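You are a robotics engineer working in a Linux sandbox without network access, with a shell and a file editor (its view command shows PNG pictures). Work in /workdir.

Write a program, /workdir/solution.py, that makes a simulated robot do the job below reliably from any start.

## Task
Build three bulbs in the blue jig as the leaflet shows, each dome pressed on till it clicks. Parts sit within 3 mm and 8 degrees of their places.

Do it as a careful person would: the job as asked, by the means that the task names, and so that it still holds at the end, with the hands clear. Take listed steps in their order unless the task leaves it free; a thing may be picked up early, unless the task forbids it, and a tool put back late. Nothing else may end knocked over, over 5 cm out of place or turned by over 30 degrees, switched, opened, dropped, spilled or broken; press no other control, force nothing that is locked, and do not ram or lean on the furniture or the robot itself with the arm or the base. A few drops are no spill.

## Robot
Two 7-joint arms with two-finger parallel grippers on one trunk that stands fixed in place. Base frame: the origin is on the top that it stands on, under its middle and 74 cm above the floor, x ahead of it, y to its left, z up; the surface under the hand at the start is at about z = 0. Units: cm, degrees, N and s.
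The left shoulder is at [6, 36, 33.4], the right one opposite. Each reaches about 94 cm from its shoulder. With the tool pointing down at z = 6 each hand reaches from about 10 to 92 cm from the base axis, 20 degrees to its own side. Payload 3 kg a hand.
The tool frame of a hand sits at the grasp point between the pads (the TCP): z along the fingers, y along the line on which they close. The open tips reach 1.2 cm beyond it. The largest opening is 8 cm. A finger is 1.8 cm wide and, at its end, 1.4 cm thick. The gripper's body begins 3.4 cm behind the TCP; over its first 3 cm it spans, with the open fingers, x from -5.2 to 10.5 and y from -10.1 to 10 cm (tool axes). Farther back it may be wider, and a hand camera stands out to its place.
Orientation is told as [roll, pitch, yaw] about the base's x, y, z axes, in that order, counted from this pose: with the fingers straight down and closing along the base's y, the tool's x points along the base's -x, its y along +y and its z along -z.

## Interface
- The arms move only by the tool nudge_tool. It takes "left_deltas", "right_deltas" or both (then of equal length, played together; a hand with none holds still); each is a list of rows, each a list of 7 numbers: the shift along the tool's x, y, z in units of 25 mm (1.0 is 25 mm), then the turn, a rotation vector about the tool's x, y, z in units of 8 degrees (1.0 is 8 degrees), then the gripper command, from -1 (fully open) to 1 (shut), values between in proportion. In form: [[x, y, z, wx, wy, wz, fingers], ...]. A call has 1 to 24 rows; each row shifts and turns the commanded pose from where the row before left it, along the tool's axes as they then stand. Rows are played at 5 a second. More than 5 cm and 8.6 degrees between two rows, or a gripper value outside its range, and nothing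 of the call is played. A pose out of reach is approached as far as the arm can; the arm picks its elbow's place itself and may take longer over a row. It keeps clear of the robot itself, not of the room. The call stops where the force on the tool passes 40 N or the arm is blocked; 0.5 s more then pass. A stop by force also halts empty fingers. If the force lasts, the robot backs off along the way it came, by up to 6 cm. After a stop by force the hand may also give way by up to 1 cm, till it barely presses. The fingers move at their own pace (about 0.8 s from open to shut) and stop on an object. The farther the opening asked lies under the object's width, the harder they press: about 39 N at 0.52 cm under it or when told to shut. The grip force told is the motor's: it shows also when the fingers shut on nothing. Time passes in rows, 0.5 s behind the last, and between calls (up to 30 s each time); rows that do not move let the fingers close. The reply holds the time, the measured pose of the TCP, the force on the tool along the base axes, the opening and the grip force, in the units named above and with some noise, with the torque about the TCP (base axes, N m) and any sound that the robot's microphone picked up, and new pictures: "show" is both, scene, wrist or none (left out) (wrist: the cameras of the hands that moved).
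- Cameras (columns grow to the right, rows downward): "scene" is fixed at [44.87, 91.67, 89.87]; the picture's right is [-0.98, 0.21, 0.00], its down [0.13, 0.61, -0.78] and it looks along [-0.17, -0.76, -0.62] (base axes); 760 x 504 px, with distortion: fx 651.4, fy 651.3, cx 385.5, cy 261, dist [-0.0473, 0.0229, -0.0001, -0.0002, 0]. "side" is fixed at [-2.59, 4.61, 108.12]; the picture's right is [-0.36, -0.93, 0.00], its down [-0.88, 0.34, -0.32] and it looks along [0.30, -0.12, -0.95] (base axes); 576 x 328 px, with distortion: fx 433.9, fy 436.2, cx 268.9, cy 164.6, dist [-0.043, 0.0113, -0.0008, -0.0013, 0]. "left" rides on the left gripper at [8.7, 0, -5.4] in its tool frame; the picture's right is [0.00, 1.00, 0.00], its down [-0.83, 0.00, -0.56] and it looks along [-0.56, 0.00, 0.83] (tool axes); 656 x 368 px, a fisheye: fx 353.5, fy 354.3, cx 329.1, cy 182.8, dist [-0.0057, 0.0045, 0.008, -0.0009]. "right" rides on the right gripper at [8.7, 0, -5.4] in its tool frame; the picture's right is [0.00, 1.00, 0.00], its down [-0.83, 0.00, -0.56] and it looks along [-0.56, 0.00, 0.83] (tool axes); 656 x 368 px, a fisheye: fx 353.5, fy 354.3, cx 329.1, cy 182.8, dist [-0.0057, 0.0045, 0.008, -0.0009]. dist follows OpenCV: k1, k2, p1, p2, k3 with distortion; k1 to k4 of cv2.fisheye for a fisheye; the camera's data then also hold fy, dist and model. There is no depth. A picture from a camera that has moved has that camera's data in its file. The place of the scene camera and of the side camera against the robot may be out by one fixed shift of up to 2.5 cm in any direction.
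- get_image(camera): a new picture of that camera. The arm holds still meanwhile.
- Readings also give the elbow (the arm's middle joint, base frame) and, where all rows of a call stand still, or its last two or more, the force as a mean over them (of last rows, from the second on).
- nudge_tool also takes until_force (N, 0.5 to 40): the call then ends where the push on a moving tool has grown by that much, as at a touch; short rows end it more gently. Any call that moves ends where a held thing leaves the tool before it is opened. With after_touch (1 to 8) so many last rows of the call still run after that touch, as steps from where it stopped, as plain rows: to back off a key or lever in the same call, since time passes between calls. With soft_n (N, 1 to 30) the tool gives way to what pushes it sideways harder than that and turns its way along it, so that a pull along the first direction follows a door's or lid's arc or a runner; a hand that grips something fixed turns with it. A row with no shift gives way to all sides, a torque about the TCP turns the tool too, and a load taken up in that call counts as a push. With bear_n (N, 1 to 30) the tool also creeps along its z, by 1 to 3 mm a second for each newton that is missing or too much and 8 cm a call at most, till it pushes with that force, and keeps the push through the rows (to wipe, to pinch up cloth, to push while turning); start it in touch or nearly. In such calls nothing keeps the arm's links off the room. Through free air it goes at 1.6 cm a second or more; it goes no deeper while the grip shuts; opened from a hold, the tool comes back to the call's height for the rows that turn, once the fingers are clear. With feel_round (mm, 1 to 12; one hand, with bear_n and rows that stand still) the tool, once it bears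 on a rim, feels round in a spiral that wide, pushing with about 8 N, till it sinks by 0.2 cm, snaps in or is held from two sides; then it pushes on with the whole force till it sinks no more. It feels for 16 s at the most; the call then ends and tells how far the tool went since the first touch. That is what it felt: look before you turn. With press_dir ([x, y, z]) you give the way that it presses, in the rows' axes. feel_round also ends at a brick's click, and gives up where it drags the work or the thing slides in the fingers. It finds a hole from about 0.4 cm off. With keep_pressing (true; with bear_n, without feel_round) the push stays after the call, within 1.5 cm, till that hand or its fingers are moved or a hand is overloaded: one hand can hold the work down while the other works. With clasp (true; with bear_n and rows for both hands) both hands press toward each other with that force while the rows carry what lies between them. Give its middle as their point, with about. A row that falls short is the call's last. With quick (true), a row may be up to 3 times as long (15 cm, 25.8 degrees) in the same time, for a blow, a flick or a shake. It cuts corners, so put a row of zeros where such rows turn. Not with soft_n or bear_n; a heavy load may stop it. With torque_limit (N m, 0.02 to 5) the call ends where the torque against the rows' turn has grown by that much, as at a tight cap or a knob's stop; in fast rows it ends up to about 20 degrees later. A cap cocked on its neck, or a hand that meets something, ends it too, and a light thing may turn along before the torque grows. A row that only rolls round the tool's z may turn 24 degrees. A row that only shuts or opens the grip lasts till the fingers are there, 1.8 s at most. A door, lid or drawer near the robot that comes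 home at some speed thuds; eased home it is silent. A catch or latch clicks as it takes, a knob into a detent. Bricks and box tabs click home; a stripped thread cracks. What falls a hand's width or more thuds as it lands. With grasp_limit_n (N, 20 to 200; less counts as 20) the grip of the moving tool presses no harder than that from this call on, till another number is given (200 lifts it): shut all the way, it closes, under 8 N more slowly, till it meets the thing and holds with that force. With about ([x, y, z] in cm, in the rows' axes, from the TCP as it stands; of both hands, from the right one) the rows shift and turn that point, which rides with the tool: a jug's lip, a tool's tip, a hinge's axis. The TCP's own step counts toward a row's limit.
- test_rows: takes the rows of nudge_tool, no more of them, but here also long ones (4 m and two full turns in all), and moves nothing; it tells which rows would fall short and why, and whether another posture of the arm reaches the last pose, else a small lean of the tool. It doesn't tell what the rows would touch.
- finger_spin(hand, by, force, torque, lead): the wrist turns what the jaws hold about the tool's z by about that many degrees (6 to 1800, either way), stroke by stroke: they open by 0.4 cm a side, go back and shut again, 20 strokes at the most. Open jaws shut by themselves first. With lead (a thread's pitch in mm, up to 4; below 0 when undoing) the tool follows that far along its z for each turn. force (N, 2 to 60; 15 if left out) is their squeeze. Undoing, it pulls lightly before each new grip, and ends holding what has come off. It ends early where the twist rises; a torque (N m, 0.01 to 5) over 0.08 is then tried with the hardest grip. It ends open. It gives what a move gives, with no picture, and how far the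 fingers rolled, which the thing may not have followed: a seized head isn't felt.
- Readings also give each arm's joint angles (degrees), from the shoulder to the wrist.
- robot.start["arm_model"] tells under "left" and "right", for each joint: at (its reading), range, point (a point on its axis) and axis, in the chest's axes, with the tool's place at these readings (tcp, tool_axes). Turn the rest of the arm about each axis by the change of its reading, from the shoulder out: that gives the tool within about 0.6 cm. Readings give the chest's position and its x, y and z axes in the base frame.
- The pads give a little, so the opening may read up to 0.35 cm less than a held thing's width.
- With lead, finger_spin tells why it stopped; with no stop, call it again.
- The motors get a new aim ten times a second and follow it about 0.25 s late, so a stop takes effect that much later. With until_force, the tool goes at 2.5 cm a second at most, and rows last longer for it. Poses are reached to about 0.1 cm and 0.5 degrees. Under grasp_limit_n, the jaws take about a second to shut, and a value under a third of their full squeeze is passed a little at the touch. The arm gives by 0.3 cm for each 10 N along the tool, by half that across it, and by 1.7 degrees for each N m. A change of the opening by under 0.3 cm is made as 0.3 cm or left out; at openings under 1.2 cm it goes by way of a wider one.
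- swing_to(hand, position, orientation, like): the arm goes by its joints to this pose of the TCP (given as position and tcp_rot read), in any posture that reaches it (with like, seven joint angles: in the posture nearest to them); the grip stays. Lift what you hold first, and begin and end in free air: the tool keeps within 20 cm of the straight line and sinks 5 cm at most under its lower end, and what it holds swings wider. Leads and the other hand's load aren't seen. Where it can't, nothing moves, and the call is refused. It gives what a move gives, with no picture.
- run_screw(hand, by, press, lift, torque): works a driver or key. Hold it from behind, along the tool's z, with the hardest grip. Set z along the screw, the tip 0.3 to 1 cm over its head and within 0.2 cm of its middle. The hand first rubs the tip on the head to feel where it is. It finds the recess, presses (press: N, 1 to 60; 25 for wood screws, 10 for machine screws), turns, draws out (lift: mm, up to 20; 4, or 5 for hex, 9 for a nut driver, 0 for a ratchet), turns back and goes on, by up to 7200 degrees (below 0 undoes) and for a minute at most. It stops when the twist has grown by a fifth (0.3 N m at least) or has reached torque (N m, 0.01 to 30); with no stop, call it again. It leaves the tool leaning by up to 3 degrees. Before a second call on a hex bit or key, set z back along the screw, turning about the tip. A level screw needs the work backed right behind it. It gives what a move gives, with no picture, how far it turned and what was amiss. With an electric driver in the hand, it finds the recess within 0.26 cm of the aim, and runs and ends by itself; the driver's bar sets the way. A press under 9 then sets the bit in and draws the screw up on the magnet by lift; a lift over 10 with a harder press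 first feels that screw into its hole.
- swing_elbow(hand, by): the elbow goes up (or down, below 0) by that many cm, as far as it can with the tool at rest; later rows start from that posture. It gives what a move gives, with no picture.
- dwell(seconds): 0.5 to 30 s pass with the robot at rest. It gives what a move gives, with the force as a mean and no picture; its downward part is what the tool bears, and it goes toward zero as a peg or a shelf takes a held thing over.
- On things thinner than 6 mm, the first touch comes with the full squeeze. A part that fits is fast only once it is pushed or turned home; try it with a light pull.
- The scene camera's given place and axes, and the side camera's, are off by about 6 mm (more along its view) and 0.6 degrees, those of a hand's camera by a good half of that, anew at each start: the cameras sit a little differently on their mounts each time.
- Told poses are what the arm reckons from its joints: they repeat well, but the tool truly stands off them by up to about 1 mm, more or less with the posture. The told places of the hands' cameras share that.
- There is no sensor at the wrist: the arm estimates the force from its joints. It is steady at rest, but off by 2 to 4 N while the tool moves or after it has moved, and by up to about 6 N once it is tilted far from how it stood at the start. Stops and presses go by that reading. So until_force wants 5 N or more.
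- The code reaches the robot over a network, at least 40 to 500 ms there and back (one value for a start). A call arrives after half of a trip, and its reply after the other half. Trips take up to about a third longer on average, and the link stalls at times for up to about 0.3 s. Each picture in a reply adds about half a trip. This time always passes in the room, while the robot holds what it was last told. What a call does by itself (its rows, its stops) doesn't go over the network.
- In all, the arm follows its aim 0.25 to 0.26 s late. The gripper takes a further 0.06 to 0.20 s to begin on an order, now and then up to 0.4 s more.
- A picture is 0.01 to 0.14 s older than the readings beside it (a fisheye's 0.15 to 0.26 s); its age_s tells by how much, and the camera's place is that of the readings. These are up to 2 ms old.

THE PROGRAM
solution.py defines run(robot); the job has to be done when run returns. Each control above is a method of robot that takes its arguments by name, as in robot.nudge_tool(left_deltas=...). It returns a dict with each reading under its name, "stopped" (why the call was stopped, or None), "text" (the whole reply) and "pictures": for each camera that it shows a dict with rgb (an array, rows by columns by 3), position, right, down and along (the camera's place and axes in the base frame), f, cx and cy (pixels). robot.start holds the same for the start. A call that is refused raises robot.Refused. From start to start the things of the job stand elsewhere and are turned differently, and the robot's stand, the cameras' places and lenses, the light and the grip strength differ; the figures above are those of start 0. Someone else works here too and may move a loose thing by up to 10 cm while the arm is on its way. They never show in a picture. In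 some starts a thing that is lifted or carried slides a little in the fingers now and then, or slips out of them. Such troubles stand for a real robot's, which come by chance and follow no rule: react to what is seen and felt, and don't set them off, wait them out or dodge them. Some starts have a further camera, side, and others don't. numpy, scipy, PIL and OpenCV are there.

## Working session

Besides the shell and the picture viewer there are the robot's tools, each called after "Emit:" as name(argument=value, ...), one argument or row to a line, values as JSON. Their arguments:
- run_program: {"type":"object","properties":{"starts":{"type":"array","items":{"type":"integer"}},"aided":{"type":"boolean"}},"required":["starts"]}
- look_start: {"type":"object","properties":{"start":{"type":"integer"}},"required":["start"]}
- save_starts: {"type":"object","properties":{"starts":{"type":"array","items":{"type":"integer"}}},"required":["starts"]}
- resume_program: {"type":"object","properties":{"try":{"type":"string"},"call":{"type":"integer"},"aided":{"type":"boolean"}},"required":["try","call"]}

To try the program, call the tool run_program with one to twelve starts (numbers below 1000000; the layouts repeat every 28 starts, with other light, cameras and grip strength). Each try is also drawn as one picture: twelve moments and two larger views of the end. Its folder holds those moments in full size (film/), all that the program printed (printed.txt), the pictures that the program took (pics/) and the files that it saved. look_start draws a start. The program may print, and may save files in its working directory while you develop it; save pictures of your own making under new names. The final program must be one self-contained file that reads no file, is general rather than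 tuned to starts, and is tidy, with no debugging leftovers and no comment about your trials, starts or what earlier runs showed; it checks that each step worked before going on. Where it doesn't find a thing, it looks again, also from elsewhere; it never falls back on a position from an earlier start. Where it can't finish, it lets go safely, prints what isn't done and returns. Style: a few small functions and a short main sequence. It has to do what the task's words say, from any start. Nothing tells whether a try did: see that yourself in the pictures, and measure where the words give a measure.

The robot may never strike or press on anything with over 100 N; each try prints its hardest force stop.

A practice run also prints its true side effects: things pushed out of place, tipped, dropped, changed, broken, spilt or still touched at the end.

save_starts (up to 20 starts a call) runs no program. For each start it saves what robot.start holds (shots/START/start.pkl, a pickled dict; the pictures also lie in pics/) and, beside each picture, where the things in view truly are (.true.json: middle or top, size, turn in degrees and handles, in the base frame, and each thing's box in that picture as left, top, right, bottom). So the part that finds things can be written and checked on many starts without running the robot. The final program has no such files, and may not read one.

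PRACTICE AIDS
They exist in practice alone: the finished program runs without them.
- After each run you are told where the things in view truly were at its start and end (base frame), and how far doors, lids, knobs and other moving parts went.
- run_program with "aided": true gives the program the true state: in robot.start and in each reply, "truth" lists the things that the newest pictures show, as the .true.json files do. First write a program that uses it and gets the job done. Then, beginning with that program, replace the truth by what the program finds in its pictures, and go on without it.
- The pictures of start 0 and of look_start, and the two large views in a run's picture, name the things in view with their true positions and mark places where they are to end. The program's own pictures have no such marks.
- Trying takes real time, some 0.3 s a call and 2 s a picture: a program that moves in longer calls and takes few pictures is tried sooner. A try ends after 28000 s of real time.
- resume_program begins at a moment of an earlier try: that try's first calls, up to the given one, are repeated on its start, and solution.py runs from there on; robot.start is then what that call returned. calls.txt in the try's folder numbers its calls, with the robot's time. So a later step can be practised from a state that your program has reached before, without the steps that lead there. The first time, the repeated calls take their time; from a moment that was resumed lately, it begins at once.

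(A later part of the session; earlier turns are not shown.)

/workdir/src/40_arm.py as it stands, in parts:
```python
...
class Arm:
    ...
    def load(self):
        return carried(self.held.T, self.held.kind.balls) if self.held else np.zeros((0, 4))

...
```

```bash
cd /workdir && cat src/78* src/80* src/90* dev/log.py dev/lib.py
```

```text
# ---------------------------------------------------------------- measuring at close range

def hide_nearer(view, bench, point, but=()):
    for part in sum(bench.bulbs, bench.parts):
        if part not in but and np.linalg.norm(part.middle - view.eye) < np.linalg.norm(point - view.eye):
            view.hide(part.hull)


def refit(view, bench, part):
    """Looks for the part where it was last seen. Whether it is there, as far as the picture can tell."""
    hide_nearer(view, bench, part.middle, [part])
    if view.shows(view.project(part.hull)).mean() < 0.6:
        return True
    if part.kind is DRIVER:
        new = fit_driver(view, part.T, (-4, 0, 4))
    else:
        new = fit_white_part(view, part.kind, part.T)
    if new is None or new.match < (0.8 if part.kind is DRIVER else 0.55):
        return False
    part.T = new.T
    return True


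def fit_held_white_part(view, tool, held, width):
    def shape(eye):
        edges = held.kind.edges(eye)
        x, y, _ = apply(held.T, edges[:, 0]).T
        return edges[(x > 0) | (np.abs(y) < width / 2 + 0.1)]

    to_camera = inv(view.T) @ tool
    spread = [0.3, 0.1, 0.3, 1, 0.01 if held.kind is DOME else 5, 0.01]
    x, match, _ = fit_edges([(view, view.grey, shape)], lambda x: [to_camera @ twist(x) @ held.T], spread, (14, 9, 5, 3, 2))
    return twist(x) @ held.T, match


def fit_held_driver(view, tool, held):
    """The picture can't tell how far off the driver is, so it is taken to have slid along the fingers only."""
    pinch = pose([0, 0, 0.9])
    poses = [tool @ pinch @ pose(rotation=turn(Y, angle)) @ inv(pinch) @ held.T for angle in range(-24, 25, 3)]
    match, T, pixel = match_driver(view, poses, 0.8, 22)
    if T is None:
        return held.T, 0
    T, eye, sight = inv(tool) @ T, apply(inv(tool), view.eye), view.rays(pixel) @ tool[:3, :3]
    middle = apply(T, DRIVER.middle)
    return shifted(T, eye + sight * (middle[0] - eye[0]) / sight[0] - middle), match


def measure_held(arm, view):
    """Finds how the part really sits between the fingers."""
    if not arm.holds:
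        raise Stuck(f'the {arm.held.kind.name} has slipped out of the fingers')
    if arm.held.kind is DRIVER:
        T, match = fit_held_driver(view, arm.tool, arm.held)
    else:
        T, match = fit_held_white_part(view, arm.tool, arm.held, arm.width)
    arm.held.match = match
    if match > (0.75 if arm.held.kind is DRIVER else 0.45):
        arm.held.T = T


def measure_seat(view, bench, socket):
    """How far the socket, or the rim of the body in it, is from where it was thought to be."""
    bulb = bench.bulbs[socket]
    hide_nearer(view, bench, bench.seat(BODY, socket)[:3, 3], bulb)
    if bulb:
        old, point = bulb[0].T, BODY.height * Z
        new, match, _ = fit_pose(view, body_edges, old, [0.3, 0.3, 0.3, 0.5, 0.5, 0.01], (9, 5, 3, 2), pivot=BODY.height)
    else:
        old, point = bench.jig, [(socket - 1) * PITCH, 0, 3.1]
        new, match = fit_jig(view, old, [0.3, 0.3, 0.3, 0.3, 0.3, 1], (9, 5, 3, 2))
    return (apply(new, point) - apply(old, point)) * (match > 0.4)
# ---------------------------------------------------------------- handling the parts

TOUCH = 6
# For each kind: how far above its seat it meets the socket's edge, where the lowering ends, how far above
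# its seat it may stop and still be in, and how far the fingers open to let it go.
FITS = {BODY: (1.9, -0.5, 0.6, 7.2), DRIVER: (0.9, 0.3, 0.55, 1.25), PLATE: (0.9, -0.4, 0.4, 1.7), DOME: (0.65, -0.4, 0.4, 7.2)}
FEELING = np.array([(0, 0), (0.2, 0), (-0.2, 0), (0, 0.18), (0, -0.18), (0.4, 0), (-0.4, 0)])


def at_height(T, z):
    return shifted(T, (z - T[2, 3]) * Z)


def touch_down(arm, T, force=TOUCH, stride=0.3):
    """Goes down to T, or till it touches. Whether it has touched."""
    return bool(arm.move(T, stride, until_force=force)['stopped'])


def take(arm, part, grasp):
    """From right above the part: goes down, grips it and comes up again."""
    T, height = part.T @ grasp.tool, arm.tool[2, 3]
    arm.settle(at_height(T, height))
    if touch_down(arm, T, 8, 1.0):
        raise Stuck(f'something is in the way to the {part.kind.name}')
    arm.settle(T)
    arm.grip(0, 25)
    if not 0.8 * part.kind.width - 0.1 < arm.width < max(grasp.width, part.kind.width) + 0.3:
        raise Stuck(f'the fingers have missed the {part.kind.name}')
    arm.held = Part(part.kind, inv(arm.tool) @ part.T)
    arm.move(at_height(T, height), 1.5)


def pick(bench, plan):
    arm, part = plan.arm, plan.part
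    part.missed.append((arm, part.T @ plan.grasp.tool))
    arm.grip(plan.grasp.opening)
    go(arm, bench, plan.pick, above_part(part.T @ plan.grasp.tool))
    view = arm.look()
    arm.hide_robot(view)
    if not refit(view, bench, part):
        raise Stuck(f"the {part.kind.name} isn't where it was")
    take(arm, part, plan.grasp)
    part.missed.clear()
    bench.parts.remove(part)


def carry(bench, plan):
    T = above_goal(plan.goal @ plan.grasp.tool, plan.part.kind, plan.goal, plan.grasp.load)
    plan.arm.travel(plan.place, bench.solids(), T)


def let_go(arm, opening, height):
    arm.grip(opening)
    arm.held = None
    arm.move(at_height(arm.tool, height), 1.5)


def set_down(bench, plan):
    arm, part = plan.arm, plan.part
    height = arm.tool[2, 3]
    measure_held(arm, arm.look())
    T = plan.goal @ inv(arm.held.T)
    if part.kind is DRIVER or lowest(carried(T, hand_balls(arm.width))) < 0.2:
        T = plan.goal @ plan.grasp.tool
    arm.settle(at_height(T, height))
    if not touch_down(arm, shifted(T, 1.5 * Z), 8, 1.0):
        touch_down(arm, shifted(T, -0.7 * Z))
    part.T, part.moved, part.inspected, part.distance = plan.goal, True, False, np.inf
    bench.parts.append(part)
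    let_go(arm, plan.grasp.opening, height)


def aim(bench, plan):
    """The tool's pose with the part in its seat, from a picture that shows both."""
    arm = plan.arm
    view = arm.look()
    measure_held(arm, view)
    if gap(inv(arm.held.T), plan.grasp.tool)[1] > 14:
        raise Stuck(f'the {arm.held.kind.name} has turned in the fingers')
    arm.hide_robot(view)
    view.hide(apply(arm.tool, arm.held.hull))
    return shifted(plan.goal, measure_seat(view, bench, plan.socket)) @ inv(arm.held.T)


def lower_in(bench, plan):
    """Lowers the part into its socket. Where it stops on the edge, it looks again and tries a little aside."""
    arm, height = plan.arm, plan.arm.tool[2, 3]
    edge_height, end, allowed, _ = FITS[plan.part.kind]
    for aside in FEELING:
        T = aim(bench, plan)
        T = shifted(T, aside @ unit(T[:3, :2].T * [1, 1, 0]))
        arm.settle(at_height(T, height))
        if not touch_down(arm, shifted(T, (edge_height + 0.7) * Z), 8, 1.0):
            arm.settle(shifted(T, (edge_height + 0.7) * Z))
            touch_down(arm, shifted(T, end * Z))
        if arm.holds and arm.tool[2, 3] - T[2, 3] < allowed:
            return T
        arm.move(at_height(arm.tool, height), 1.0)
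    raise Stuck(f"the {plan.part.kind.name} doesn't go in")


def press(arm, seat, kind, forces):
    """Presses on the middle of the seated part with shut fingers. How far its top stands above where it should."""
    height, R = arm.tool[2, 3], arm.tool[:3, :3]
    tip = R @ [0.9 * np.clip(-R[2, 0] * 10, -1, 1), 0, 1.2]
    T = pose(apply(seat, kind.height * Z) - tip, R)
    arm.grip(0)
    arm.settle(at_height(T, height))
    touch_down(arm, shifted(T, 1.0 * Z), 8, 1.0)
    for force in forces:
        touched = touch_down(arm, shifted(T, -(0.2 + force / 25) * Z), force)
        if 'snap' in arm.sounds:
            break
    proud = arm.tool[2, 3] - T[2, 3] if touched else -1.0
    arm.move(at_height(T, height), 1.5)
    return proud


def body_turn(bench, plan):
    """How far the seated body is turned from the jig's slots, by a look into it."""
    for distance in (16, 22, 30):
        view = look_at([plan.arm], bench, apply(plan.goal, 4 * Z), distance, lambda swivel, tilt, R: abs(swivel) / 120 + tilt / 5)
        body = view and fit_white_part(view, BODY, plan.goal, 0.2)
        if body:
            angle, clarity = pocket_turn(view, body.T)
            if clarity > 0.015:
                return angle
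    return 0.0


def insert(bench, plan):
    """Puts the held part in its place and checks that it sits there. If it doesn't, it is taken up and put in again."""
    arm, part, kind = plan.arm, plan.part, plan.part.kind
    height, bulb = arm.tool[2, 3], bench.bulbs[plan.socket]
    for _ in range(3):
        arm.sounds.clear()
        T = lower_in(bench, plan)
        seat = at_height(T @ arm.held.T, kind.seat)
        if kind is DRIVER:
            arm.settle(shifted(T, 0.6 * Z))
        let_go(arm, FITS[kind][3], height)
        part.T = bench.seat(kind, plan.socket)
        bulb.append(part)
        if kind is BODY:
            angle = body_turn(bench, plan)
            part.T = part.T @ pose(rotation=turn(Z, angle))
            if abs(angle) < 5:
                return
            seat = seat @ pose(rotation=turn(Z, angle))
            arm.grip(plan.grasp.opening)
            carry(bench, plan)
        else:
            proud = press(arm, seat, kind, (20, 32) if kind is DOME else (TOUCH,))
            if 'snap' in arm.sounds if kind is DOME else abs(proud) < 0.25:
                return
            seat = shifted(seat, max(proud, 0) * Z)
            arm.grip(plan.grasp.opening if kind is DOME else 1.9)
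        bulb.pop()
        part.T = seat
        take(arm, part, plan.grasp)
    raise Stuck(f"the {kind.name} doesn't sit right")
# ---------------------------------------------------------------- the job

def rise(arm):
    arm.move(above(arm.tool, (hand_balls(8), max(lowest(carried(arm.tool, hand_balls(8))), 13)), (np.vstack([arm.load, [0, 0, 0, 0]]), 9)), 1.5)


def put_aside(arm, bench):
    """Stands what the hand holds on a free spot."""
    part, grasp = Part(arm.held.kind, arm.tool @ arm.held.T), Grasp(arm.held.kind, inv(arm.held.T), 2.1)
    goals = [(pose(spot, turn(Z, angle)), cost) for spot, cost in free_spots([arm, arm.other], bench, part)
             for angle in range(0, 360, 30)]
    for goal, _ in sorted(goals, key=lambda goal: goal[1] + unhandiness(arm, goal[0] @ grasp.tool)):
        q, cost = place_posture(arm, bench, part, grasp, goal, None)
        if q is not None:
            plan = Plan(cost, arm, part, grasp, goal, None, None, q)
            carry(bench, plan)
            return set_down(bench, plan)
    raise Stuck(f'there is no place for the {part.kind.name}')


def recover(arms, bench, plan):
    """Gets the hand free and empty after a step has failed, and finds the part again."""
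    arm, part, where = plan.arm, plan.part, plan.arm.tool[:3, 3]
    if not arm.holds:
        arm.held = None
        arm.grip(max(arm.opening, min(arm.width + 1, 8)))
    rise(arm)
    if arm.holds:
        return put_aside(arm, bench)
    arm.held, part.inspected = None, False
    if part in bench.parts:
        inspect(arms, bench, part)
    search_anew(arms, bench, part.kind, where)


def fit_all(arms, bench, kind):
    """Brings a part of this kind into each socket."""
    for _ in range(40):
        if not bench.open_sockets(kind):
            return
        search_anew(arms, bench, kind, bench.jig[:3, 3])
        plan = choose_plan(arms, bench, kind)
        if plan is None:
            raise Stuck(f'no {kind.name} can be brought into the jig')
        if not plan.part.inspected:
            inspect(arms, bench, plan.part)
            continue
        try:
            pick(bench, plan)
            carry(bench, plan)
            (set_down if plan.socket is None else insert)(bench, plan)
        except Stuck:
            recover(arms, bench, plan)
    raise Stuck(f'a {kind.name} could not be fitted')


def run(robot):
    reading, bench = dict(robot.start), Bench()
    arms = left, right = Arm(robot, reading, 'left'), Arm(robot, reading, 'right')
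    left.other, right.other = right, left
    try:
        for arm in arms:
            arm.move(at_height(arm.tool, max(arm.tool[2, 3], 36)))
        for arm in arms:
            arm.park(bench.solids())
        survey(arms, bench)
        for kind in KINDS:
            fit_all(arms, bench, kind)
    except Stuck as trouble:
        print('Not finished:', trouble, [len(bulb) for bulb in bench.bulbs])
    for arm in arms:
        arm.park(bench.solids())


# ======== dev logging
import pickle, time, traceback, builtins
np.set_printoptions(precision=2, suppress=True, linewidth=220)
_LOG = open('log.txt', 'w'); _ST = {'clock': 0, 'truth': None, 'n': 0, 'calls': 0, 'tag': []}; _T0 = time.time()
def log(*a): builtins.print('%4d %6.1f' % (_ST['calls'], _ST['clock']), '  ' * len(_ST['tag']), *a, file=_LOG, flush=True)
def fmt(a):
    if isinstance(a, Part): return '<%s %s yaw%.0f tilt%.1f m%.2f d%.0f>' % (a.kind.name, a.T[:3, 3], yaw_of(a.T[:3, 0]), tilt_of(a.T), a.match, a.distance)
    if isinstance(a, Kind): return a.name
    if isinstance(a, Arm): return a.name
    if isinstance(a, Plan): return '<plan %s %s cost%.1f sock%s goal%s g%s>' % (a.arm.name, fmt(a.part), a.cost, a.socket, a.goal[:3, 3], rotvec(a.grasp.tool[:3, :3] @ DOWN).round())
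    if isinstance(a, np.ndarray) and a.shape == (4, 4): return 'T%s%s' % (a[:3, 3], rotvec(a[:3, :3] if a[2, 2] > 0 else a[:3, :3] @ DOWN).round(1))
    if isinstance(a, (View, Bench)) or callable(a): return ''
    if isinstance(a, (list, tuple)): return '' if a and isinstance(a[0], (Arm, View)) else '[' + ' '.join(fmt(x) for x in a) + ']'
    if isinstance(a, float): return '%.2f' % a
    return str(a)
def _wrap(name, enter):
    f = globals().get(name)
    if f is None: return
    def g(*a, **k):
        if enter: log(name, *[fmt(x) for x in a])
        _ST['tag'].append(name); t = time.process_time()
        try: r = f(*a, **k)
        except Stuck as e: log('STUCK', e); raise
        finally: _ST['tag'].pop()
        if r is not None or not enter: log('=' if enter else name + ' =', fmt(r), '(%.1fs)' % (time.process_time() - t) if time.process_time() - t > 3 else '')
        return r
    globals()[name] = g
for _n in 'find_jig calibrate search inspect pick set_down insert recover put_aside'.split(): _wrap(_n, True)
for _n in 'fit_mount pocket_turn press'.split(): _wrap(_n, False)
_call = Arm.call
def _c(self, control, **a):
    _ST['calls'] += 1
    r = _call(self, control, **a); _ST['clock'] = r.get('clock', _ST['clock'])
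    if r.get('stopped') or r.get('heard'): log('!', str(r.get('stopped'))[:60], r.get('heard') or '', self.tool[:3, 3], 'w', self.width, 'foot %.2f' % (self.tool @ self.held.T)[2, 3] if self.held else '')
    if control == 'get_image':
        _ST['n'] += 1; tr = r.get('truth'); tr = tr['things'] if isinstance(tr, dict) else tr
        pickle.dump(dict(pic=r['pictures'][self.name], p=self.tool[:3, 3], R=self.tool[:3, :3], arm=self.name, w=self.width, truth=tr, q=self.joints, qo=self.other.joints,
                         mount=self.mount, tag='/'.join(_ST['tag']), held=self.held and (self.held.kind.name, self.held.T)), open('v%03d.pkl' % _ST['n'], 'wb'))
        _ST['truth'] = tr
        log('pic', _ST['n'], self.name[0], fmt(self.tool))
    return r
Arm.call = _c
_run = run
def run(robot):
    try: _run(robot)
    except Exception: log(traceback.format_exc()); raise
    finally: log('real', time.time() - _T0, 'cpu', time.process_time())
_route = Arm.route
def _r2(self, goal, solids):
    try: return _route(self, goal, solids)
    except Stuck: log('NO ROUTE', self.name, self.joints, goal, self.chain.tool(np.array([self.joints, goal]))[:, :3, 3].ravel()); raise
Arm.route = _r2

def _true(kind, near):
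    ts = [t for t in _ST['truth'] or [] if t['name'].endswith(kind.name)]
    t = min(ts, key=lambda t: np.linalg.norm(np.array(t['centre']) - near), default=None)
    return t
def _err(part, T):
    c = apply(T, part.kind.height / 2 * Z); t = _true(part.kind, c)
    if t is None: return np.full(3, np.nan), ''
    return c - t['centre'], 'tilt %.1f/%s yaw %.0f/%s' % (tilt_of(T), t.get('tilt'), yaw_of(T[:3, 0]), t.get('yaw'))
_refit = refit
def refit(view, bench, part):
    old = part.T; r = _refit(view, bench, part); e, n = _err(part, part.T)
    log('REFIT', part.kind.name, r, 'moved', part.T[:3, 3] - old[:3, 3], 'err', e, n); return r
_mh = measure_held
def measure_held(arm, view):
    old = arm.held.T; _mh(arm, view); e, n = _err(arm.held, arm.tool @ arm.held.T); e0, _ = _err(arm.held, arm.tool @ old); _ST['he'] = e; _ST['R'] = arm.tool[:3, :3]
    log('HELD', arm.held.kind.name, 'm%.2f w%.2f' % (arm.held.match, arm.width), 'prior err', e0 @ _ST['R'], 'err', e @ _ST['R'], n)
_ms = measure_seat
def measure_seat(view, bench, socket):
    r = _ms(view, bench, socket); est = bench.seat(BODY, socket)[:3, 3] + r + 3.4 * Z
    t = _true(BODY, est) if bench.bulbs[socket] else None
    tc = np.array(t['centre']) if t else np.array([round(bench.jig[0, 3] - .2) + .2, round(bench.jig[1, 3]) - (socket - 1) * PITCH, 4.6])
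    log('SEAT shift', r, 'err', (est - tc) @ _ST['R'], 'REL', (est - tc - _ST['he']) @ _ST['R']); return r
_fa = fit_all
def fit_all(arms, bench, kind):
    if kind is BODY:
        pickle.dump(dict(jig=bench.jig,tray=bench.tray,fixed=bench.fixed,screens=bench.screens,seen=bench.seen,parts=[(p.kind.name,p.T,p.match,p.distance) for p in bench.parts],mounts=[a.mount for a in arms]),open('bench.pkl','wb'))
    log('=====', kind.name, [len(bench.loose(k)) for k in KINDS]); _fa(arms, bench, kind)
import pickle, time, glob, json, sys, os
for _f in sorted(glob.glob('/workdir/src/*.py')): exec(compile(open(_f).read(), _f, 'exec'))
np.set_printoptions(precision=2, suppress=True, linewidth=200)
def loadview(f, off=None):
    d = pickle.load(open(f, 'rb')); v = View(d['pic'], tool=pose(d['p'], d['R'])); v.d = d
    if off is not None: v.T = v.told @ twist(off)
    return v
def draw(view, pts, centre=None, size=200, s=4, gain=1.0, col=None):
    im = np.clip(view.rgb[:, :, ::-1] * gain, 0, 255).astype(np.uint8)
    px = [view.project(p) if p.shape[-1] == 3 else p for p in pts]
    c = np.concatenate([p.reshape(-1, 2) for p in px]).mean(0) if centre is None else view.project(centre)
    w, h = (size, size) if np.isscalar(size) else size
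    o = np.round(c - [w / 2, h / 2])
    M = np.array([[s, 0, -o[0] * s], [0, s, -o[1] * s]], float)
    im = cv2.warpAffine(im, M, (int(w * s), int(h * s)), flags=cv2.INTER_CUBIC)
    cols = [(0, 0, 255), (0, 255, 0), (255, 255, 0), (255, 0, 255), (0, 255, 255), (255, 128, 0)]
    for i, p in enumerate(px):
        for q in p.reshape(-1, 2): cv2.circle(im, tuple(int(a) for a in np.round((q - o) * s * 4)), 4, cols[i % 6], -1, cv2.LINE_AA, 2)
    return im[::-1, ::-1].copy()
def sheet(ims, cols, out='/workdir/dev/m1.png'):
    h = max(i.shape[0] for i in ims); w = max(i.shape[1] for i in ims)
    ims = [cv2.copyMakeBorder(i, 0, h - i.shape[0], 0, w - i.shape[1], 0) for i in ims]
    while len(ims) % cols: ims.append(ims[0] * 0)
    cv2.imwrite(out, np.vstack([np.hstack(ims[i:i + cols]) for i in range(0, len(ims), cols)]))
def mkview(d, off=None):
    v = View(d['pic']); v.tool = pose(d['p'], d['R']); v.d = d
    if off is not None: v.T = v.told @ twist(off)
    if 'w' in d: hide_fingers(v, v.tool, d['w'])
    return v
def loadview(f, off=None): return mkview(pickle.load(open(f, 'rb')), off)
def show_edges(v, shape, T, size=260, s=2.5, gain=1.0, centre=None):
    e = shape(apply(inv(T), v.eye)); P = apply(T, e[:, 0]); ok = v.shows(v.project(P))
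    return draw(v, [P[~ok], P[ok]], size=size, s=s, gain=gain, centre=centre)
def things(d):
    tr=d.get('truth') or []
    return tr['things'] if isinstance(tr,dict) else tr
def runview(run, n, mount=True):
    d = pickle.load(open(sorted(glob.glob(f'/workdir/runs/*{run}/v{n:03d}.pkl'))[-1], 'rb')); v = mkview(d)
    if mount: v.T = v.told @ d['mount']
    return v
```

Emit:
run_program(
  starts=[84,94,106],
  aided=true,
)

```text
start 84: the program ran to its end; ended at 329 s after 179 calls; force stops 0; side effects: bulb body is still touched; picture: runs/015_start84/film.png
truly, at the start (base frame, cm): bulb body middle [48.7, 8.7, 3.4], turned -147.0 degrees; bulb driver middle [7.5, 7.7, 1.5], turned -10.0 degrees; diode plate middle [20.6, -26.7, 0.7], turned -174.0 degrees; bulb body middle [22.2, 26.7, 4.0], turned 54.0 degrees; bulb driver middle [29.5, 19.6, 2.1], turned 80.0 degrees; diode plate middle [19.7, -49.1, 0.7], turned -68.0 degrees; bulb body middle [19.4, -9.3, 3.4], turned -141.0 degrees; bulb driver middle [25.8, 13.8, 2.1], turned 21.0 degrees; diode plate middle [15.1, -62.6, 0.7], turned 139.0 degrees; opal dome middle [33.4, -32.1, 2.1], turned -107.0 degrees; opal dome middle [42.2, -12.7, 2.1], turned -163.0 degrees; opal dome middle [34.9, -53.4, 2.1], turned -72.0 degrees; leaflet middle [59.6, -18.6, 13.3], turned -92.0 degrees
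truly, at the end (base frame, cm): bulb body middle [29.2, -13.0, 4.6], turned -91.0 degrees; bulb driver middle [7.5, 7.7, 1.5], turned -10.0 degrees; diode plate middle [20.6, -26.7, 0.7], turned -174.0 degrees; bulb body middle [29.2, -4.2, 4.6], turned 93.0 degrees; bulb driver middle [29.5, 19.6, 2.1], turned 80.0 degrees; diode plate middle [19.7, -49.1, 0.7], turned -68.0 degrees; bulb body middle [16.4, 95.1, 54.0], turned 169.0 degrees; bulb driver middle [25.8, 13.8, 2.1], turned 21.0 degrees; diode plate middle [15.1, -62.6, 0.7], turned 139.0 degrees; opal dome middle [33.4, -32.1, 2.1], turned -107.0 degrees; opal dome middle [42.2, -12.7, 2.1], turned -163.0 degrees; opal dome middle [34.9, -53.4, 2.1], turned -72.0 degrees
Not finished: swing_to was refused: it found no way there; nothing moved [1, 1, 0]

start 94: the program ran to its end; ended at 2349 s after 1312 calls; force stops 0; side effects: none; picture: runs/015_start94/film.png
truly, at the start (base frame, cm): bulb body middle [17.5, -10.2, 3.4], turned 3.0 degrees; bulb driver middle [43.6, 5.7, 1.5], turned 56.0 degrees; diode plate middle [22.8, -19.0, 0.7], turned -47.0 degrees; bulb body middle [27.0, 21.1, 4.0], turned -87.0 degrees; bulb driver middle [32.7, 21.7, 2.1], turned -117.0 degrees; diode plate middle [12.4, -18.3, 0.7], turned 171.0 degrees; bulb body middle [49.6, 16.2, 3.4], turned 165.0 degrees; bulb driver middle [17.9, -4.0, 1.5], turned 155.0 degrees; diode plate middle [16.4, -43.7, 0.7], turned 109.0 degrees; opal dome middle [3.7, -20.5, 2.1], turned 165.0 degrees; opal dome middle [39.5, -26.5, 2.1], turned -164.0 degrees; opal dome middle [45.1, -42.0, 2.1], turned 44.0 degrees; leaflet middle [58.9, -13.2, 13.3], turned -90.0 degrees; scrap tray middle [32.2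, 46.0, 1.5], turned -90.0 degrees
truly, at the end (base frame, cm): bulb body middle [29.2, -13.0, 4.6], turned 88.0 degrees; bulb driver middle [29.2, -4.2, 5.5], turned -92.0 degrees; diode plate middle [45.9, 18.9, 0.7], turned -77.0 degrees; bulb body middle [29.2, -4.2, 4.6], turned -91.0 degrees; bulb driver middle [29.2, -13.0, 5.5], turned -91.0 degrees; diode plate middle [12.4, -18.3, 0.7], turned 171.0 degrees; bulb body middle [28.2, -21.4, 4.7], turned 78.0 degrees; diode plate middle [16.4, -43.7, 0.7], turned 109.0 degrees; opal dome middle [3.7, -20.5, 2.1], turned 165.0 degrees; opal dome middle [45.8, -55.0, 2.1], turned 166.0 degrees; opal dome middle [45.1, -42.0, 2.1], turned 44.0 degrees
Not finished: no driver can be brought into the jig [2, 2, 1]

start 106: the program crashed; ended at 407 s after 256 calls; force stops 0; side effects: bulb driver is still touched; picture: runs/015_start106/film.png
truly, at the start (base frame, cm): bulb body middle [43.7, 21.2, 3.4], turned -109.0 degrees; bulb driver middle [26.0, 20.7, 2.1], turned 126.0 degrees; diode plate middle [40.0, -18.5, 0.7], turned -35.0 degrees; bulb body middle [23.2, -15.1, 3.4], turned 78.0 degrees; bulb driver middle [22.7, 1.0, 1.5], turned 155.0 degrees; diode plate middle [28.7, -31.9, 0.7], turned -180.0 degrees; bulb body middle [23.6, 13.6, 4.0], turned -172.0 degrees; bulb driver middle [29.5, 13.2, 2.1], turned -40.0 degrees; diode plate middle [19.0, -63.2, 0.7], turned 133.0 degrees; opal dome middle [43.5, -35.8, 2.1], turned -89.0 degrees; opal dome middle [3.9, -51.1, 2.1], turned 3.0 degrees; opal dome middle [35.9, -49.4, 2.1], turned -145.0 degrees; leaflet middle [61.0, -13.5, 13.3], turned -87.0 degrees
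truly, at the end (base frame, cm): bulb body middle [29.2, -21.8, 4.6], turned -93.0 degrees; bulb driver middle [33.8, 29.9, 25.6], turned 133.0 degrees; diode plate middle [40.0, -18.5, 0.7], turned -35.0 degrees; bulb body middle [29.2, -13.0, 4.6], turned 86.0 degrees; bulb driver middle [22.7, 1.0, 1.5], turned 155.0 degrees; diode plate middle [28.7, -31.9, 0.7], turned -180.0 degrees; bulb body middle [29.2, -4.2, 4.6], turned 89.0 degrees; bulb driver middle [29.2, -4.2, 5.5], turned -91.0 degrees; diode plate middle [19.0, -63.2, 0.7], turned 133.0 degrees; opal dome middle [43.5, -35.8, 2.1], turned -89.0 degrees; opal dome middle [3.9, -51.1, 2.1], turned 3.0 degrees; opal dome middle [35.9, -49.4, 2.1], turned -145.0 degrees; scrap tray middle [32.2, 46.0, 1.5], turned -90.0 degrees
Not finished: swing_to was refused: it found no way there; nothing moved [2, 1, 1]
Traceback (most recent call last):
  File "solution.py", line 1904, in run
    try: _run(robot)
         ~~~~^^^^^^^
  File "solution.py", line 1857, in run
    arm.park(bench.solids())
    ~~~~~~~~^^^^^^^^^^^^^^^^
  File "solution.py", line 588, in park
    self.travel(PARKED, solids)
    ~~~~~~~~~~~^^^^^^^^^^^^^^^^
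  File "solution.py", line 574, in travel
    reply = self.call('swing_to', hand=self.name, position=tool[:3, 3].tolist(),
  File "solution.py", line 1892, in _c
    r = _call(self, control, **a); _ST['clock'] = r.get('clock', _ST['clock'])
  File "solution.py", line 425, in call
    raise Stuck(f'{control} was refused: {refusal}') from None
<run_path>.Stuck: swing_to was refused: it found no way there; nothing moved
```

```bash
cd /workdir && grep -v " pic " runs/015_start84/log.txt | cut -c1-220 | tail -60; tail -5 runs/015_start84/calls.txt | cut -c1-400
```

```text
   6   13.5  find_jig  
  13   24.4  calibrate left 
  26   51.2    fit_mount = [T[ 0.02 -0.17 -0.56][-0.1 -0.   0. ] T[ 29.33 -12.98  -0.02][ -0.1  -0.  -89.9] 0.91] 
  26   51.2  = 0.91 
  26   51.2  calibrate right 
  41   80.9    fit_mount = [T[ 0.01  0.01 -0.14][-0.2 -0.   0.4] T[ 29.19 -13.05   0.  ][ -0.   -0.  -90.3] 0.92] 
  41   80.9  = 0.92 
  63  123.2  search   [body driver plate dome] [ 29.19 -13.05   0.  ] 36
  66  138.4  ===== body [3, 3, 3, 3]
  66  138.4  inspect   <body [48.83  8.74 -0.03] yaw0 tilt0.0 m0.97 d44>
  69  145.1    pocket_turn = [34.00 0.09121364] 
  69  145.1  pick  <plan left <body [48.86  8.75 -0.1 ] yaw34 tilt0.0 m0.86 d27> cost0.7 sock1 goal[ 29.19 -13.05   1.2 ] g[   0.    0. -105.]>
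  73  151.5    REFIT body True moved [ 0.01 -0.01  0.02] err [ 0.17  0.04 -0.08] tilt 0.0/0 yaw 34/-147.0
  82  167.7  insert  <plan left <body [48.87  8.74 -0.08] yaw34 tilt0.0 m0.86 d27> cost0.7 sock1 goal[ 29.19 -13.05   1.2 ] g[   0.    0. -105.]>
  84  169.0    HELD body m0.84 w5.66 prior err [ 0.03 -0.02  0.08] err [-0.09  0.06  0.06] tilt 0.6/0 yaw 90/-91.0
  84  169.0    SEAT shift [ 0.1   0.08 -0.01] err [-0.08  0.06  0.01] REL [ 0.01 -0.   -0.05]
  92  180.9    ! stopped in row 11 (left hand): the force on the tool changed  [ 29.2  -13.01   7.51] w 5.66 foot 1.15
  97  187.7    pocket_turn = [0.00 0.08615835] 
  97  187.7  inspect   <body [22.35 26.72  0.57] yaw0 tilt0.0 m1.00 d42>
 100  195.0    pocket_turn = [62.00 0.048646644] 
 100  195.0  pick  <plan right <body [22.31 26.75  0.53] yaw62 tilt0.0 m0.96 d27> cost3.2 sock0 goal[29.23 -4.25  1.2 ] g[  7. -17.  45.]>
 108  213.3    REFIT body True moved [-0.14 -0.09 -0.05] err [-0.03 -0.04 -0.12] tilt 0.0/0 yaw 62/54.0
 115  226.4  insert  <plan right <body [22.17 26.66  0.48] yaw62 tilt0.0 m0.96 d27> cost3.2 sock0 goal[29.23 -4.25  1.2 ] g[  7. -17.  45.]>
 117  227.8    HELD body m0.82 w5.66 prior err [0.04 0.   0.06] err [-0.02  0.09  0.07] tilt 0.7/0 yaw 90/82.0
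 117  227.8    SEAT shift [-0.06  0.01 -0.08] err [0.03 0.05 0.08] REL [ 0.05 -0.05  0.01]
 123  236.7    ! stopped in row 11 (right hand): the force on the tool change  [29.22 -4.22  7.64] w 5.66 foot 1.10
 129  245.4    pocket_turn = [-10.00 0.08686441] 
 141  263.5    HELD body m0.82 w5.66 prior err [-0.05  0.01  0.07] err [-0.04  0.05  0.15] tilt 1.2/0 yaw 80/82.0
 141  263.5    SEAT shift [-0.  0. -0.] err [ 0.05  0.   -0.02] REL [ 0.09 -0.05 -0.17]
 149  274.8    ! stopped in row 11 (right hand): the force on the tool change  [29.26 -4.24  7.82] w 5.66 foot 1.11
 155  283.6    pocket_turn = [2.00 0.08841129] 
 155  283.6  inspect   <body [11.82 -1.19  0.93] yaw-47 tilt71.9 m0.82 d43>
 158  288.2  pick  <plan left <body [11.73 -1.18  0.83] yaw-47 tilt71.8 m0.80 d23> cost5.0 sockNone goal[ 14.   -13.05   0.  ] g[-90.   0. 156.]>
 165  305.3    REFIT body True moved [0.04 0.1  0.03] err [ 0.1   0.07 -0.1 ] tilt 72.3/72 yaw -46/-138.0
 175  319.8  recover   <plan left <body [11.76 -1.08  0.86] yaw-46 tilt72.3 m0.80 d23> cost5.0 sockNone goal[ 14.   -13.05   0.  ] g[-90.   0. 156.]>
 176  321.6    put_aside left 
 177  321.6      STUCK swing_to was refused: it found no way there; nothing moved
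 177  321.6    STUCK swing_to was refused: it found no way there; nothing moved
 179  329.0  real 367.6924819946289 cpu 28.648651109
173 317.8 s nudge_tool
174 319.8 s nudge_tool
175 321.6 s nudge_tool
176 325.6 s swing_to
177 329.0 s swing_to
```

```bash
cd /workdir && grep -v " pic " runs/015_start106/log.txt | cut -c1-220 | sed -n '18,90p'; tail -5 runs/015_start106/calls.txt | cut -c1-400
```

```text
  92  161.7    pocket_turn = [2.00 0.06734203] 
  92  161.7  inspect   <body [23.84 13.5   0.57] yaw0 tilt0.0 m0.73 d44>
  95  166.7    pocket_turn = [8.00 0.09166667] 
  95  166.7  pick  <plan right <body [23.68 13.53  0.55] yaw8 tilt0.0 m0.99 d26> cost1.4 sock0 goal[29.18 -4.22  1.2 ] g[ -0.  -0. 135.]>
 102  184.6    REFIT body True moved [-0.15  0.04 -0.04] err [-0.06 -0.02 -0.1 ] tilt 0.0/0 yaw 8/-172.0
 111  198.3  insert  <plan right <body [23.54 13.58  0.5 ] yaw8 tilt0.0 m0.99 d26> cost1.4 sock0 goal[29.18 -4.22  1.2 ] g[ -0.  -0. 135.]>
 113  199.5    HELD body m0.83 w5.69 prior err [-0.06 -0.07  0.12] err [-0.02  0.01  0.08] tilt 0.9/1 yaw -90/90.0
 113  199.5    SEAT shift [-0.04  0.02 -0.03] err [0.04 0.03 0.03] REL [ 0.06  0.03 -0.05]
 121  209.5    ! stopped in row 11 (right hand): the force on the tool change  [29.31 -4.14  7.49] w 5.69 foot 1.16
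 126  215.2    pocket_turn = [-2.00 0.099757135] 
 126  215.2  inspect   <body [43.83 21.27 -0.04] yaw0 tilt0.0 m0.98 d34>
 129  220.5    pocket_turn = [74.00 0.016836539] 
 129  220.5  pick  <plan left <body [43.73 21.15 -0.08] yaw74 tilt0.0 m1.00 d26> cost1.3 sock2 goal[ 29.13 -21.82   1.2 ] g[  -0.   -0. -150.]>
 136  236.8    REFIT body True moved [ 0.14 -0.04 -0.01] err [ 0.17 -0.1  -0.09] tilt 0.0/0 yaw 74/-109.0
 148  253.8  insert  <plan left <body [43.87 21.1  -0.09] yaw74 tilt0.0 m1.00 d26> cost1.3 sock2 goal[ 29.13 -21.82   1.2 ] g[  -0.   -0. -150.]>
 150  255.1    HELD body m0.84 w5.66 prior err [-0.18  0.05  0.02] err [-0.17  0.12  0.01] tilt 0.9/1 yaw 90/-93.0
 150  255.1    SEAT shift [ 0. -0. -0.] err [ 0.01 -0.07 -0.  ] REL [ 0.18 -0.19 -0.01]
 155  261.3    ! stopped in row 6 (left hand): the force on the tool changed   [ 29.14 -21.91   9.06] w 5.66 foot 2.82
 158  263.8    HELD body m0.79 w5.66 prior err [-0.13  0.18  0.09] err [-0.16  0.19  0.09] tilt 0.1/0 yaw 90/-93.0
 158  263.8    SEAT shift [ 0. -0. -0.] err [ 0.01 -0.07 -0.  ] REL [ 0.18 -0.26 -0.09]
 164  270.9    ! stopped in row 6 (left hand): the force on the tool changed   [ 29.07 -21.7    9.08] w 5.66 foot 2.84
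 167  273.4    HELD body m0.77 w5.66 prior err [0.02 0.13 0.03] err [-0.07  0.11  0.  ] tilt 2.2/2 yaw 90/-93.0
 167  273.4    SEAT shift [ 0. -0. -0.] err [ 0.01 -0.07 -0.  ] REL [ 0.08 -0.18 -0.  ]
 174  281.3    ! stopped in row 6 (left hand): the force on the tool changed   [ 29.24 -22.02   9.06] w 5.66 foot 2.85
 177  283.8    HELD body m0.76 w5.66 prior err [-0.14  0.13  0.04] err [-0.18  0.14  0.07] tilt 0.5/1 yaw 90/-93.0
 177  283.8    SEAT shift [ 0.22 -0.07 -0.05] err [-0.16  0.08  0.04] REL [ 0.01 -0.05 -0.03]
 185  293.8    ! stopped in row 11 (left hand): the force on the tool changed  [ 29.38 -21.93   7.39] w 5.66 foot 1.16
 190  300.1    pocket_turn = [-4.00 0.10026634] 
 190  300.1  ===== driver [0, 3, 3, 3]
 190  300.1  inspect   <driver [22.67  0.99  0.  ] yaw163 tilt0.0 m0.93 d31>
 193  304.9  inspect   <driver [29.52 13.17  0.6 ] yaw-41 tilt0.0 m0.96 d21>
 196  309.2  pick  <plan right <driver [29.55 13.16  0.6 ] yaw-40 tilt0.0 m0.93 d22> cost2.7 sock0 goal[29.18 -4.22  4.  ] g[  0.   0. 180.]>
 203  325.8    REFIT driver True moved [-0.07 -0.02  0.  ] err [-0.03 -0.06  0.  ] tilt 0.0/0 yaw -41/-40.0
 214  341.0  insert  <plan right <driver [29.47 13.14  0.6 ] yaw-41 tilt0.0 m0.93 d22> cost2.7 sock0 goal[29.18 -4.22  4.  ] g[  0.   0. 180.]>
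 216  342.2    HELD driver m0.91 w0.79 prior err [ 0.05 -0.03  0.03] err [0.05 0.03 0.11] tilt 0.2/1 yaw -92/-92.0
 216  342.2    SEAT shift [-0.06 -0.02 -0.09] err [0.05 0.07 0.09] REL [-0.01  0.04 -0.02]
 231  362.8      ! stopped in row 5 (right hand): the force on the tool changed  [29.17 -4.29  8.18] w 0.0 
 232  364.3    press = -0.02 
 232  364.3  inspect   <driver [26.05 20.71  0.6 ] yaw128 tilt0.0 m0.94 d27>
 235  368.7  pick  <plan left <driver [25.96 20.72  0.6 ] yaw124 tilt0.0 m0.93 d23> cost4.8 sock1 goal[ 29.16 -13.02   4.  ] g[0. 0. 0.]>
 243  388.8    REFIT driver True moved [ 0.1  -0.06  0.  ] err [ 0.05 -0.04  0.  ] tilt 0.0/0 yaw 126/126.0
 252  401.3  recover   <plan left <driver [26.05 20.66  0.6 ] yaw126 tilt0.0 m0.93 d23> cost4.8 sock1 goal[ 29.16 -13.02   4.  ] g[0. 0. 0.]>
 253  402.4    put_aside left 
 254  402.4      STUCK swing_to was refused: it found no way there; nothing moved
 254  402.4    STUCK swing_to was refused: it found no way there; nothing moved
 256  407.1  Traceback (most recent call last):
  File "solution.py", line 1904, in run
    try: _run(robot)
         ~~~~^^^^^^^
  File "solution.py", line 1857, in run
    arm.park(bench.solids())
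    ~~~~~~~~^^^^^^^^^^^^^^^^
  File "solution.py", line 588, in park
    self.travel(PARKED, solids)
    ~~~~~~~~~~~^^^^^^^^^^^^^^^^
  File "solution.py", line 574, in travel
    reply = self.call('swing_to', hand=self.name, position=tool[:3, 3].tolist(),
                      orientation=angles.tolist(), like=posture.tolist())
  File "solution.py", line 1892, in _c
    r = _call(self, control, **a); _ST['clock'] = r.get('clock', _ST['clock'])
  File "solution.py", line 425, in call
    raise Stuck(f'{control} was refused: {refusal}') from None
<run_path>.Stuck: swing_to was refused: it found no way there; nothing moved

 256  407.1  real 446.9608864784241 cpu 30.016198036
249 397.8 s nudge_tool
250 399.4 s nudge_tool
251 401.3 s swing_to
252 402.4 s nudge_tool
253 407.1 s swing_to
```

View /workdir/runs/015_start84/film.png

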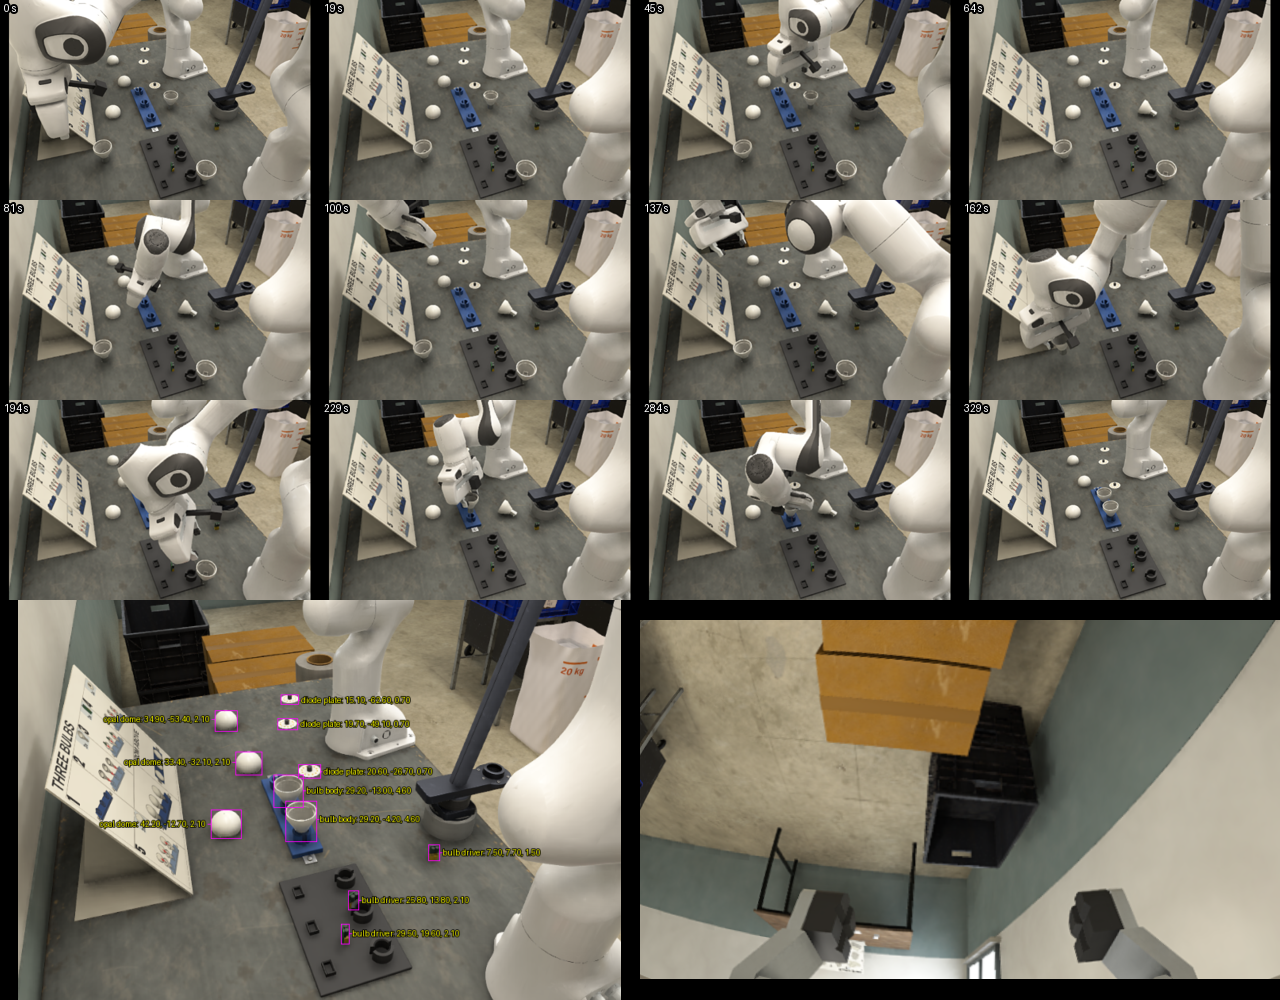

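```bash
cd /workdir && cat > dev/track.py <<'EOF'
"""Prints, for a run, when each thing's true place changed between logged pictures."""
import pickle, glob, sys, numpy as np
run = sorted(glob.glob(f'/workdir/runs/*{sys.argv[1]}'))[-1]
last = {}
for f in sorted(glob.glob(run + '/v*.pkl')):
    d = pickle.load(open(f, 'rb'))
    tr = d['truth'] or []
    if len(sys.argv) > 2 and f.endswith(sys.argv[2] + '.pkl'): print(tr[0])
    for t in tr:
        c = np.array(t['centre']); k = t['name']
        known = last.setdefault(k, [])
        if not known or min(np.linalg.norm(c - x) for x in known) > 0.3:
            if int(f[-7:-4]) > 14: print(f[-8:-4], d['tag'], k, c, t.get('tilt'), t.get('yaw'))
            known.append(c)
EOF
python3 dev/track.py start84 015; grep " pic " runs/015_start84/log.txt | tail -16
```

```text
{'name': 'bulb body', 'centre': [48.7, 8.7, 3.4], 'size': [5.7, 5.7, 6.8], 'yaw': -147.0, 'tilt': 0, 'foot_top_z': [0.0, 6.8]}
v018 insert bulb body [ 29.3 -13.    8.3] 0 -91.0
v019 insert bulb body [ 29.2 -13.    4.6] 0 -91.0
v022 insert bulb body [29.3 -4.2  8.3] 0 82.0
v023 insert bulb body [29.2 -4.2  4.6] 0 82.0
  54  104.2  pic 12 r T[19.85 -9.25 32.76][-18.6  30.7  60.5]
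  60  118.4  pic 13 l T[21.29 24.51 32.85][ 11.2  32.9 -35.8]
  63  123.2  pic 14 l T[43.91 25.87 32.8 ][  4.4  33.9 -14.7]
  66  138.4    pic 15 l T[ 45.45 -15.85  28.37][ 15.6  31.6 -50.9]
  69  145.1    pic 16 l T[52.25  6.49 16.8 ][  9.5  33.4 -31.4]
  73  151.5    pic 17 l T[48.81  8.75 10.14][ -0.2   0.1 -70.9]
  84  169.0    pic 18 l T[ 29.23 -13.01  11.2 ][ -0.1  -0.2 -15.1]
  97  187.7    pic 19 l T[ 30.88 -16.77  11.98][ 19.5  30.3 -62.7]
 100  195.0    pic 20 l T[25.88 24.65 17.38][  9.   33.4 -28.8]
 108  213.3    pic 21 r T[22.32 26.74 10.3 ][ 16.8 -12.6 106. ]
 117  227.8    pic 22 r T[29.31 -4.24 11.38][ 21.3  -8.6 133.4]
 129  245.4    pic 23 r T[31.72 -0.83 11.99][-16.1  31.7  52.1]
 141  263.5    pic 24 r T[29.16 -4.26 11.28][ 19.9 -10.2 123.3]
 155  283.6    pic 25 r T[31.71 -0.84 11.99][-16.   31.9  52.4]
 158  288.2    pic 26 r T[16.21 -0.56 14.23][-22.1  29.5  71.2]
 165  305.3    pic 27 l T[15.94 -5.7  10.2 ][ 13.9  -5.9 132.5]
```

```bash
cd /workdir && head -24 runs/015_start84/log.txt | cut -c1-200; sed -n 18,36p runs/015_start84/calls.txt; ls runs/015_start84 runs/015_start84/film | head -70; python3 - <<'EOF'
import pickle,glob
for f in sorted(glob.glob('/workdir/runs/015_start84/v*.pkl'))[:10]:
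    d=pickle.load(open(f,'rb'))
    print(f[-8:], [(t['centre'],t['tilt']) for t in d['truth'] if 'body' in t['name']], d['q'])
EOF
```

```text
   6   13.5  find_jig  
  10   20.2    pic 1 r T[ 33.48 -17.61  45.74][-10.1  33.1  32.8]
  13   24.4    pic 2 r T[ 31.88 -10.02  32.74][-13.6  32.3  43.5]
  13   24.4  calibrate left 
  20   41.6    pic 3 l T[ 29.71 -12.88  13.62][  14.1    3.  -154.2]
  23   46.2    pic 4 l T[26.37 -7.24 19.12][ -0.1   0.2 -65. ]
  26   51.2    pic 5 l T[ 26.81 -14.34  13.34][-0.1  0.3 25. ]
  26   51.2    fit_mount = [T[ 0.02 -0.17 -0.56][-0.1 -0.   0. ] T[ 29.33 -12.98  -0.02][ -0.1  -0.  -89.9] 0.91] 
  26   51.2  = 0.91 
  26   51.2  calibrate right 
  34   69.9    pic 6 r T[ 27.61 -11.11  13.29][ -0.    0.2 -45.6]
  37   74.9    pic 7 r T[ 29.6  -12.6   20.28][-8.4 21.2 44.2]
  41   80.9    pic 8 r T[30.81 -8.93 12.7 ][-16.   34.7 137. ]
  41   80.9    fit_mount = [T[ 0.01  0.01 -0.14][-0.2 -0.   0.4] T[ 29.19 -13.05   0.  ][ -0.   -0.  -90.3] 0.92] 
  41   80.9  = 0.92 
  45   89.8  pic 9 r T[ 20.99 -52.06  32.76][ 14.1  32.1 -45.8]
  48   94.3  pic 10 r T[ 44.02 -50.45  32.76][  6.1  34.  -20.1]
  51   99.2  pic 11 r T[ 43.44 -10.63  32.8 ][-10.1  33.2  32.9]
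  54  104.2  pic 12 r T[19.85 -9.25 32.76][-18.6  30.7  60.5]
  60  118.4  pic 13 l T[21.29 24.51 32.85][ 11.2  32.9 -35.8]
  63  123.2  pic 14 l T[43.91 25.87 32.8 ][  4.4  33.9 -14.7]
  63  123.2  search   [body driver plate dome] [ 29.19 -13.05   0.  ] 36
  66  138.4    pic 15 l T[ 45.45 -15.85  28.37][ 15.6  31.6 -50.9]
  66  138.4  ===== body [3, 3, 3, 3]
18 40.3 s swing_to
19 41.6 s dwell
20 41.9 s get_image
21 44.9 s swing_to
22 46.2 s dwell
23 46.5 s get_image
24 49.9 s swing_to
25 51.2 s dwell
26 51.5 s get_image
27 54.8 s swing_to
28 57.5 s swing_to
29 60.8 s swing_to
30 63.7 s swing_to
31 67.0 s swing_to
32 68.6 s swing_to
33 69.9 s dwell
34 70.2 s get_image
35 73.6 s swing_to
36 74.9 s dwell
runs/015_start84:
bench.pkl
calls.txt
film
film.png
log.txt
pics
printed.txt
solution.py
v001.pkl
v002.pkl
v003.pkl
v004.pkl
v005.pkl
v006.pkl
v007.pkl
v008.pkl
v009.pkl
v010.pkl
v011.pkl
v012.pkl
v013.pkl
v014.pkl
v015.pkl
v016.pkl
v017.pkl
v018.pkl
v019.pkl
v020.pkl
v021.pkl
v022.pkl
v023.pkl
v024.pkl
v025.pkl
v026.pkl
v027.pkl

runs/015_start84/film:
00_0s.png
01_19s.png
02_45s.png
03_64s.png
04_81s.png
05_100s.png
06_137s.png
07_162s.png
08_194s.png
09_229s.png
10_284s.png
11_329s.png
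v001.pkl [([48.7, 8.7, 3.4], 0), ([22.2, 26.7, 4.0], 0), ([19.4, -9.3, 3.4], 0)] [ 13.  -18.9  17.7 117.3   2.7 114.7  -5.3]
v002.pkl [([48.7, 8.7, 3.4], 0), ([22.2, 26.7, 4.0], 0), ([19.4, -9.3, 3.4], 0)] [ 50.6  -8.8  -5.2 127.3  -0.6  95.7   0.9]
v003.pkl [([48.7, 8.7, 3.4], 0), ([22.2, 26.7, 4.0], 0), ([19.4, -9.3, 3.4], 0)] [ 52.8  17.5  12.8 127.8 -23.8  37.5 -70.5]
v004.pkl [([48.7, 8.7, 3.4], 0), ([22.2, 26.7, 4.0], 0), ([19.4, -9.3, 3.4], 0)] [ 29.2   1.1  35.5 140.8  -0.7  38.4   0.3]
v005.pkl [([48.7, 8.7, 3.4], 0), ([22.2, 26.7, 4.0], 0), ([13.9, -3.5, 2.0], 72)] [ 69.2  17.2  -1.7 128.6   1.4  34.2  91.4]
v006.pkl [([48.7, 8.7, 3.4], 0), ([22.2, 26.7, 4.0], 0), ([13.9, -3.5, 2.0], 72)] [ -8.8 -25.1  69.5 165.6  47.3  33.   62.1]
v007.pkl [([48.7, 8.7, 3.4], 0), ([22.2, 26.7, 4.0], 0), ([13.9, -3.5, 2.0], 72)] [ 47.8 -12.4  -3.2 150.8  -0.5  63.7   0.4]
v008.pkl [([48.7, 8.7, 3.4], 0), ([22.2, 26.7, 4.0], 0), ([13.9, -3.5, 2.0], 72)] [ 84.9   5.1 -29.9 146.6 -20.2  53.7 -70.7]
v009.pkl [([48.7, 8.7, 3.4], 0), ([22.2, 26.7, 4.0], 0), ([13.9, -3.5, 2.0], 72)] [-44.2 -36.1  -2.6 151.4  -0.7  98.8   1.5]
v010.pkl [([48.7, 8.7, 3.4], 0), ([22.2, 26.7, 4.0], 0), ([13.9, -3.5, 2.0], 72)] [  4.8  -2.1 -25.3 119.4  -0.6  96.8   0.7]
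```

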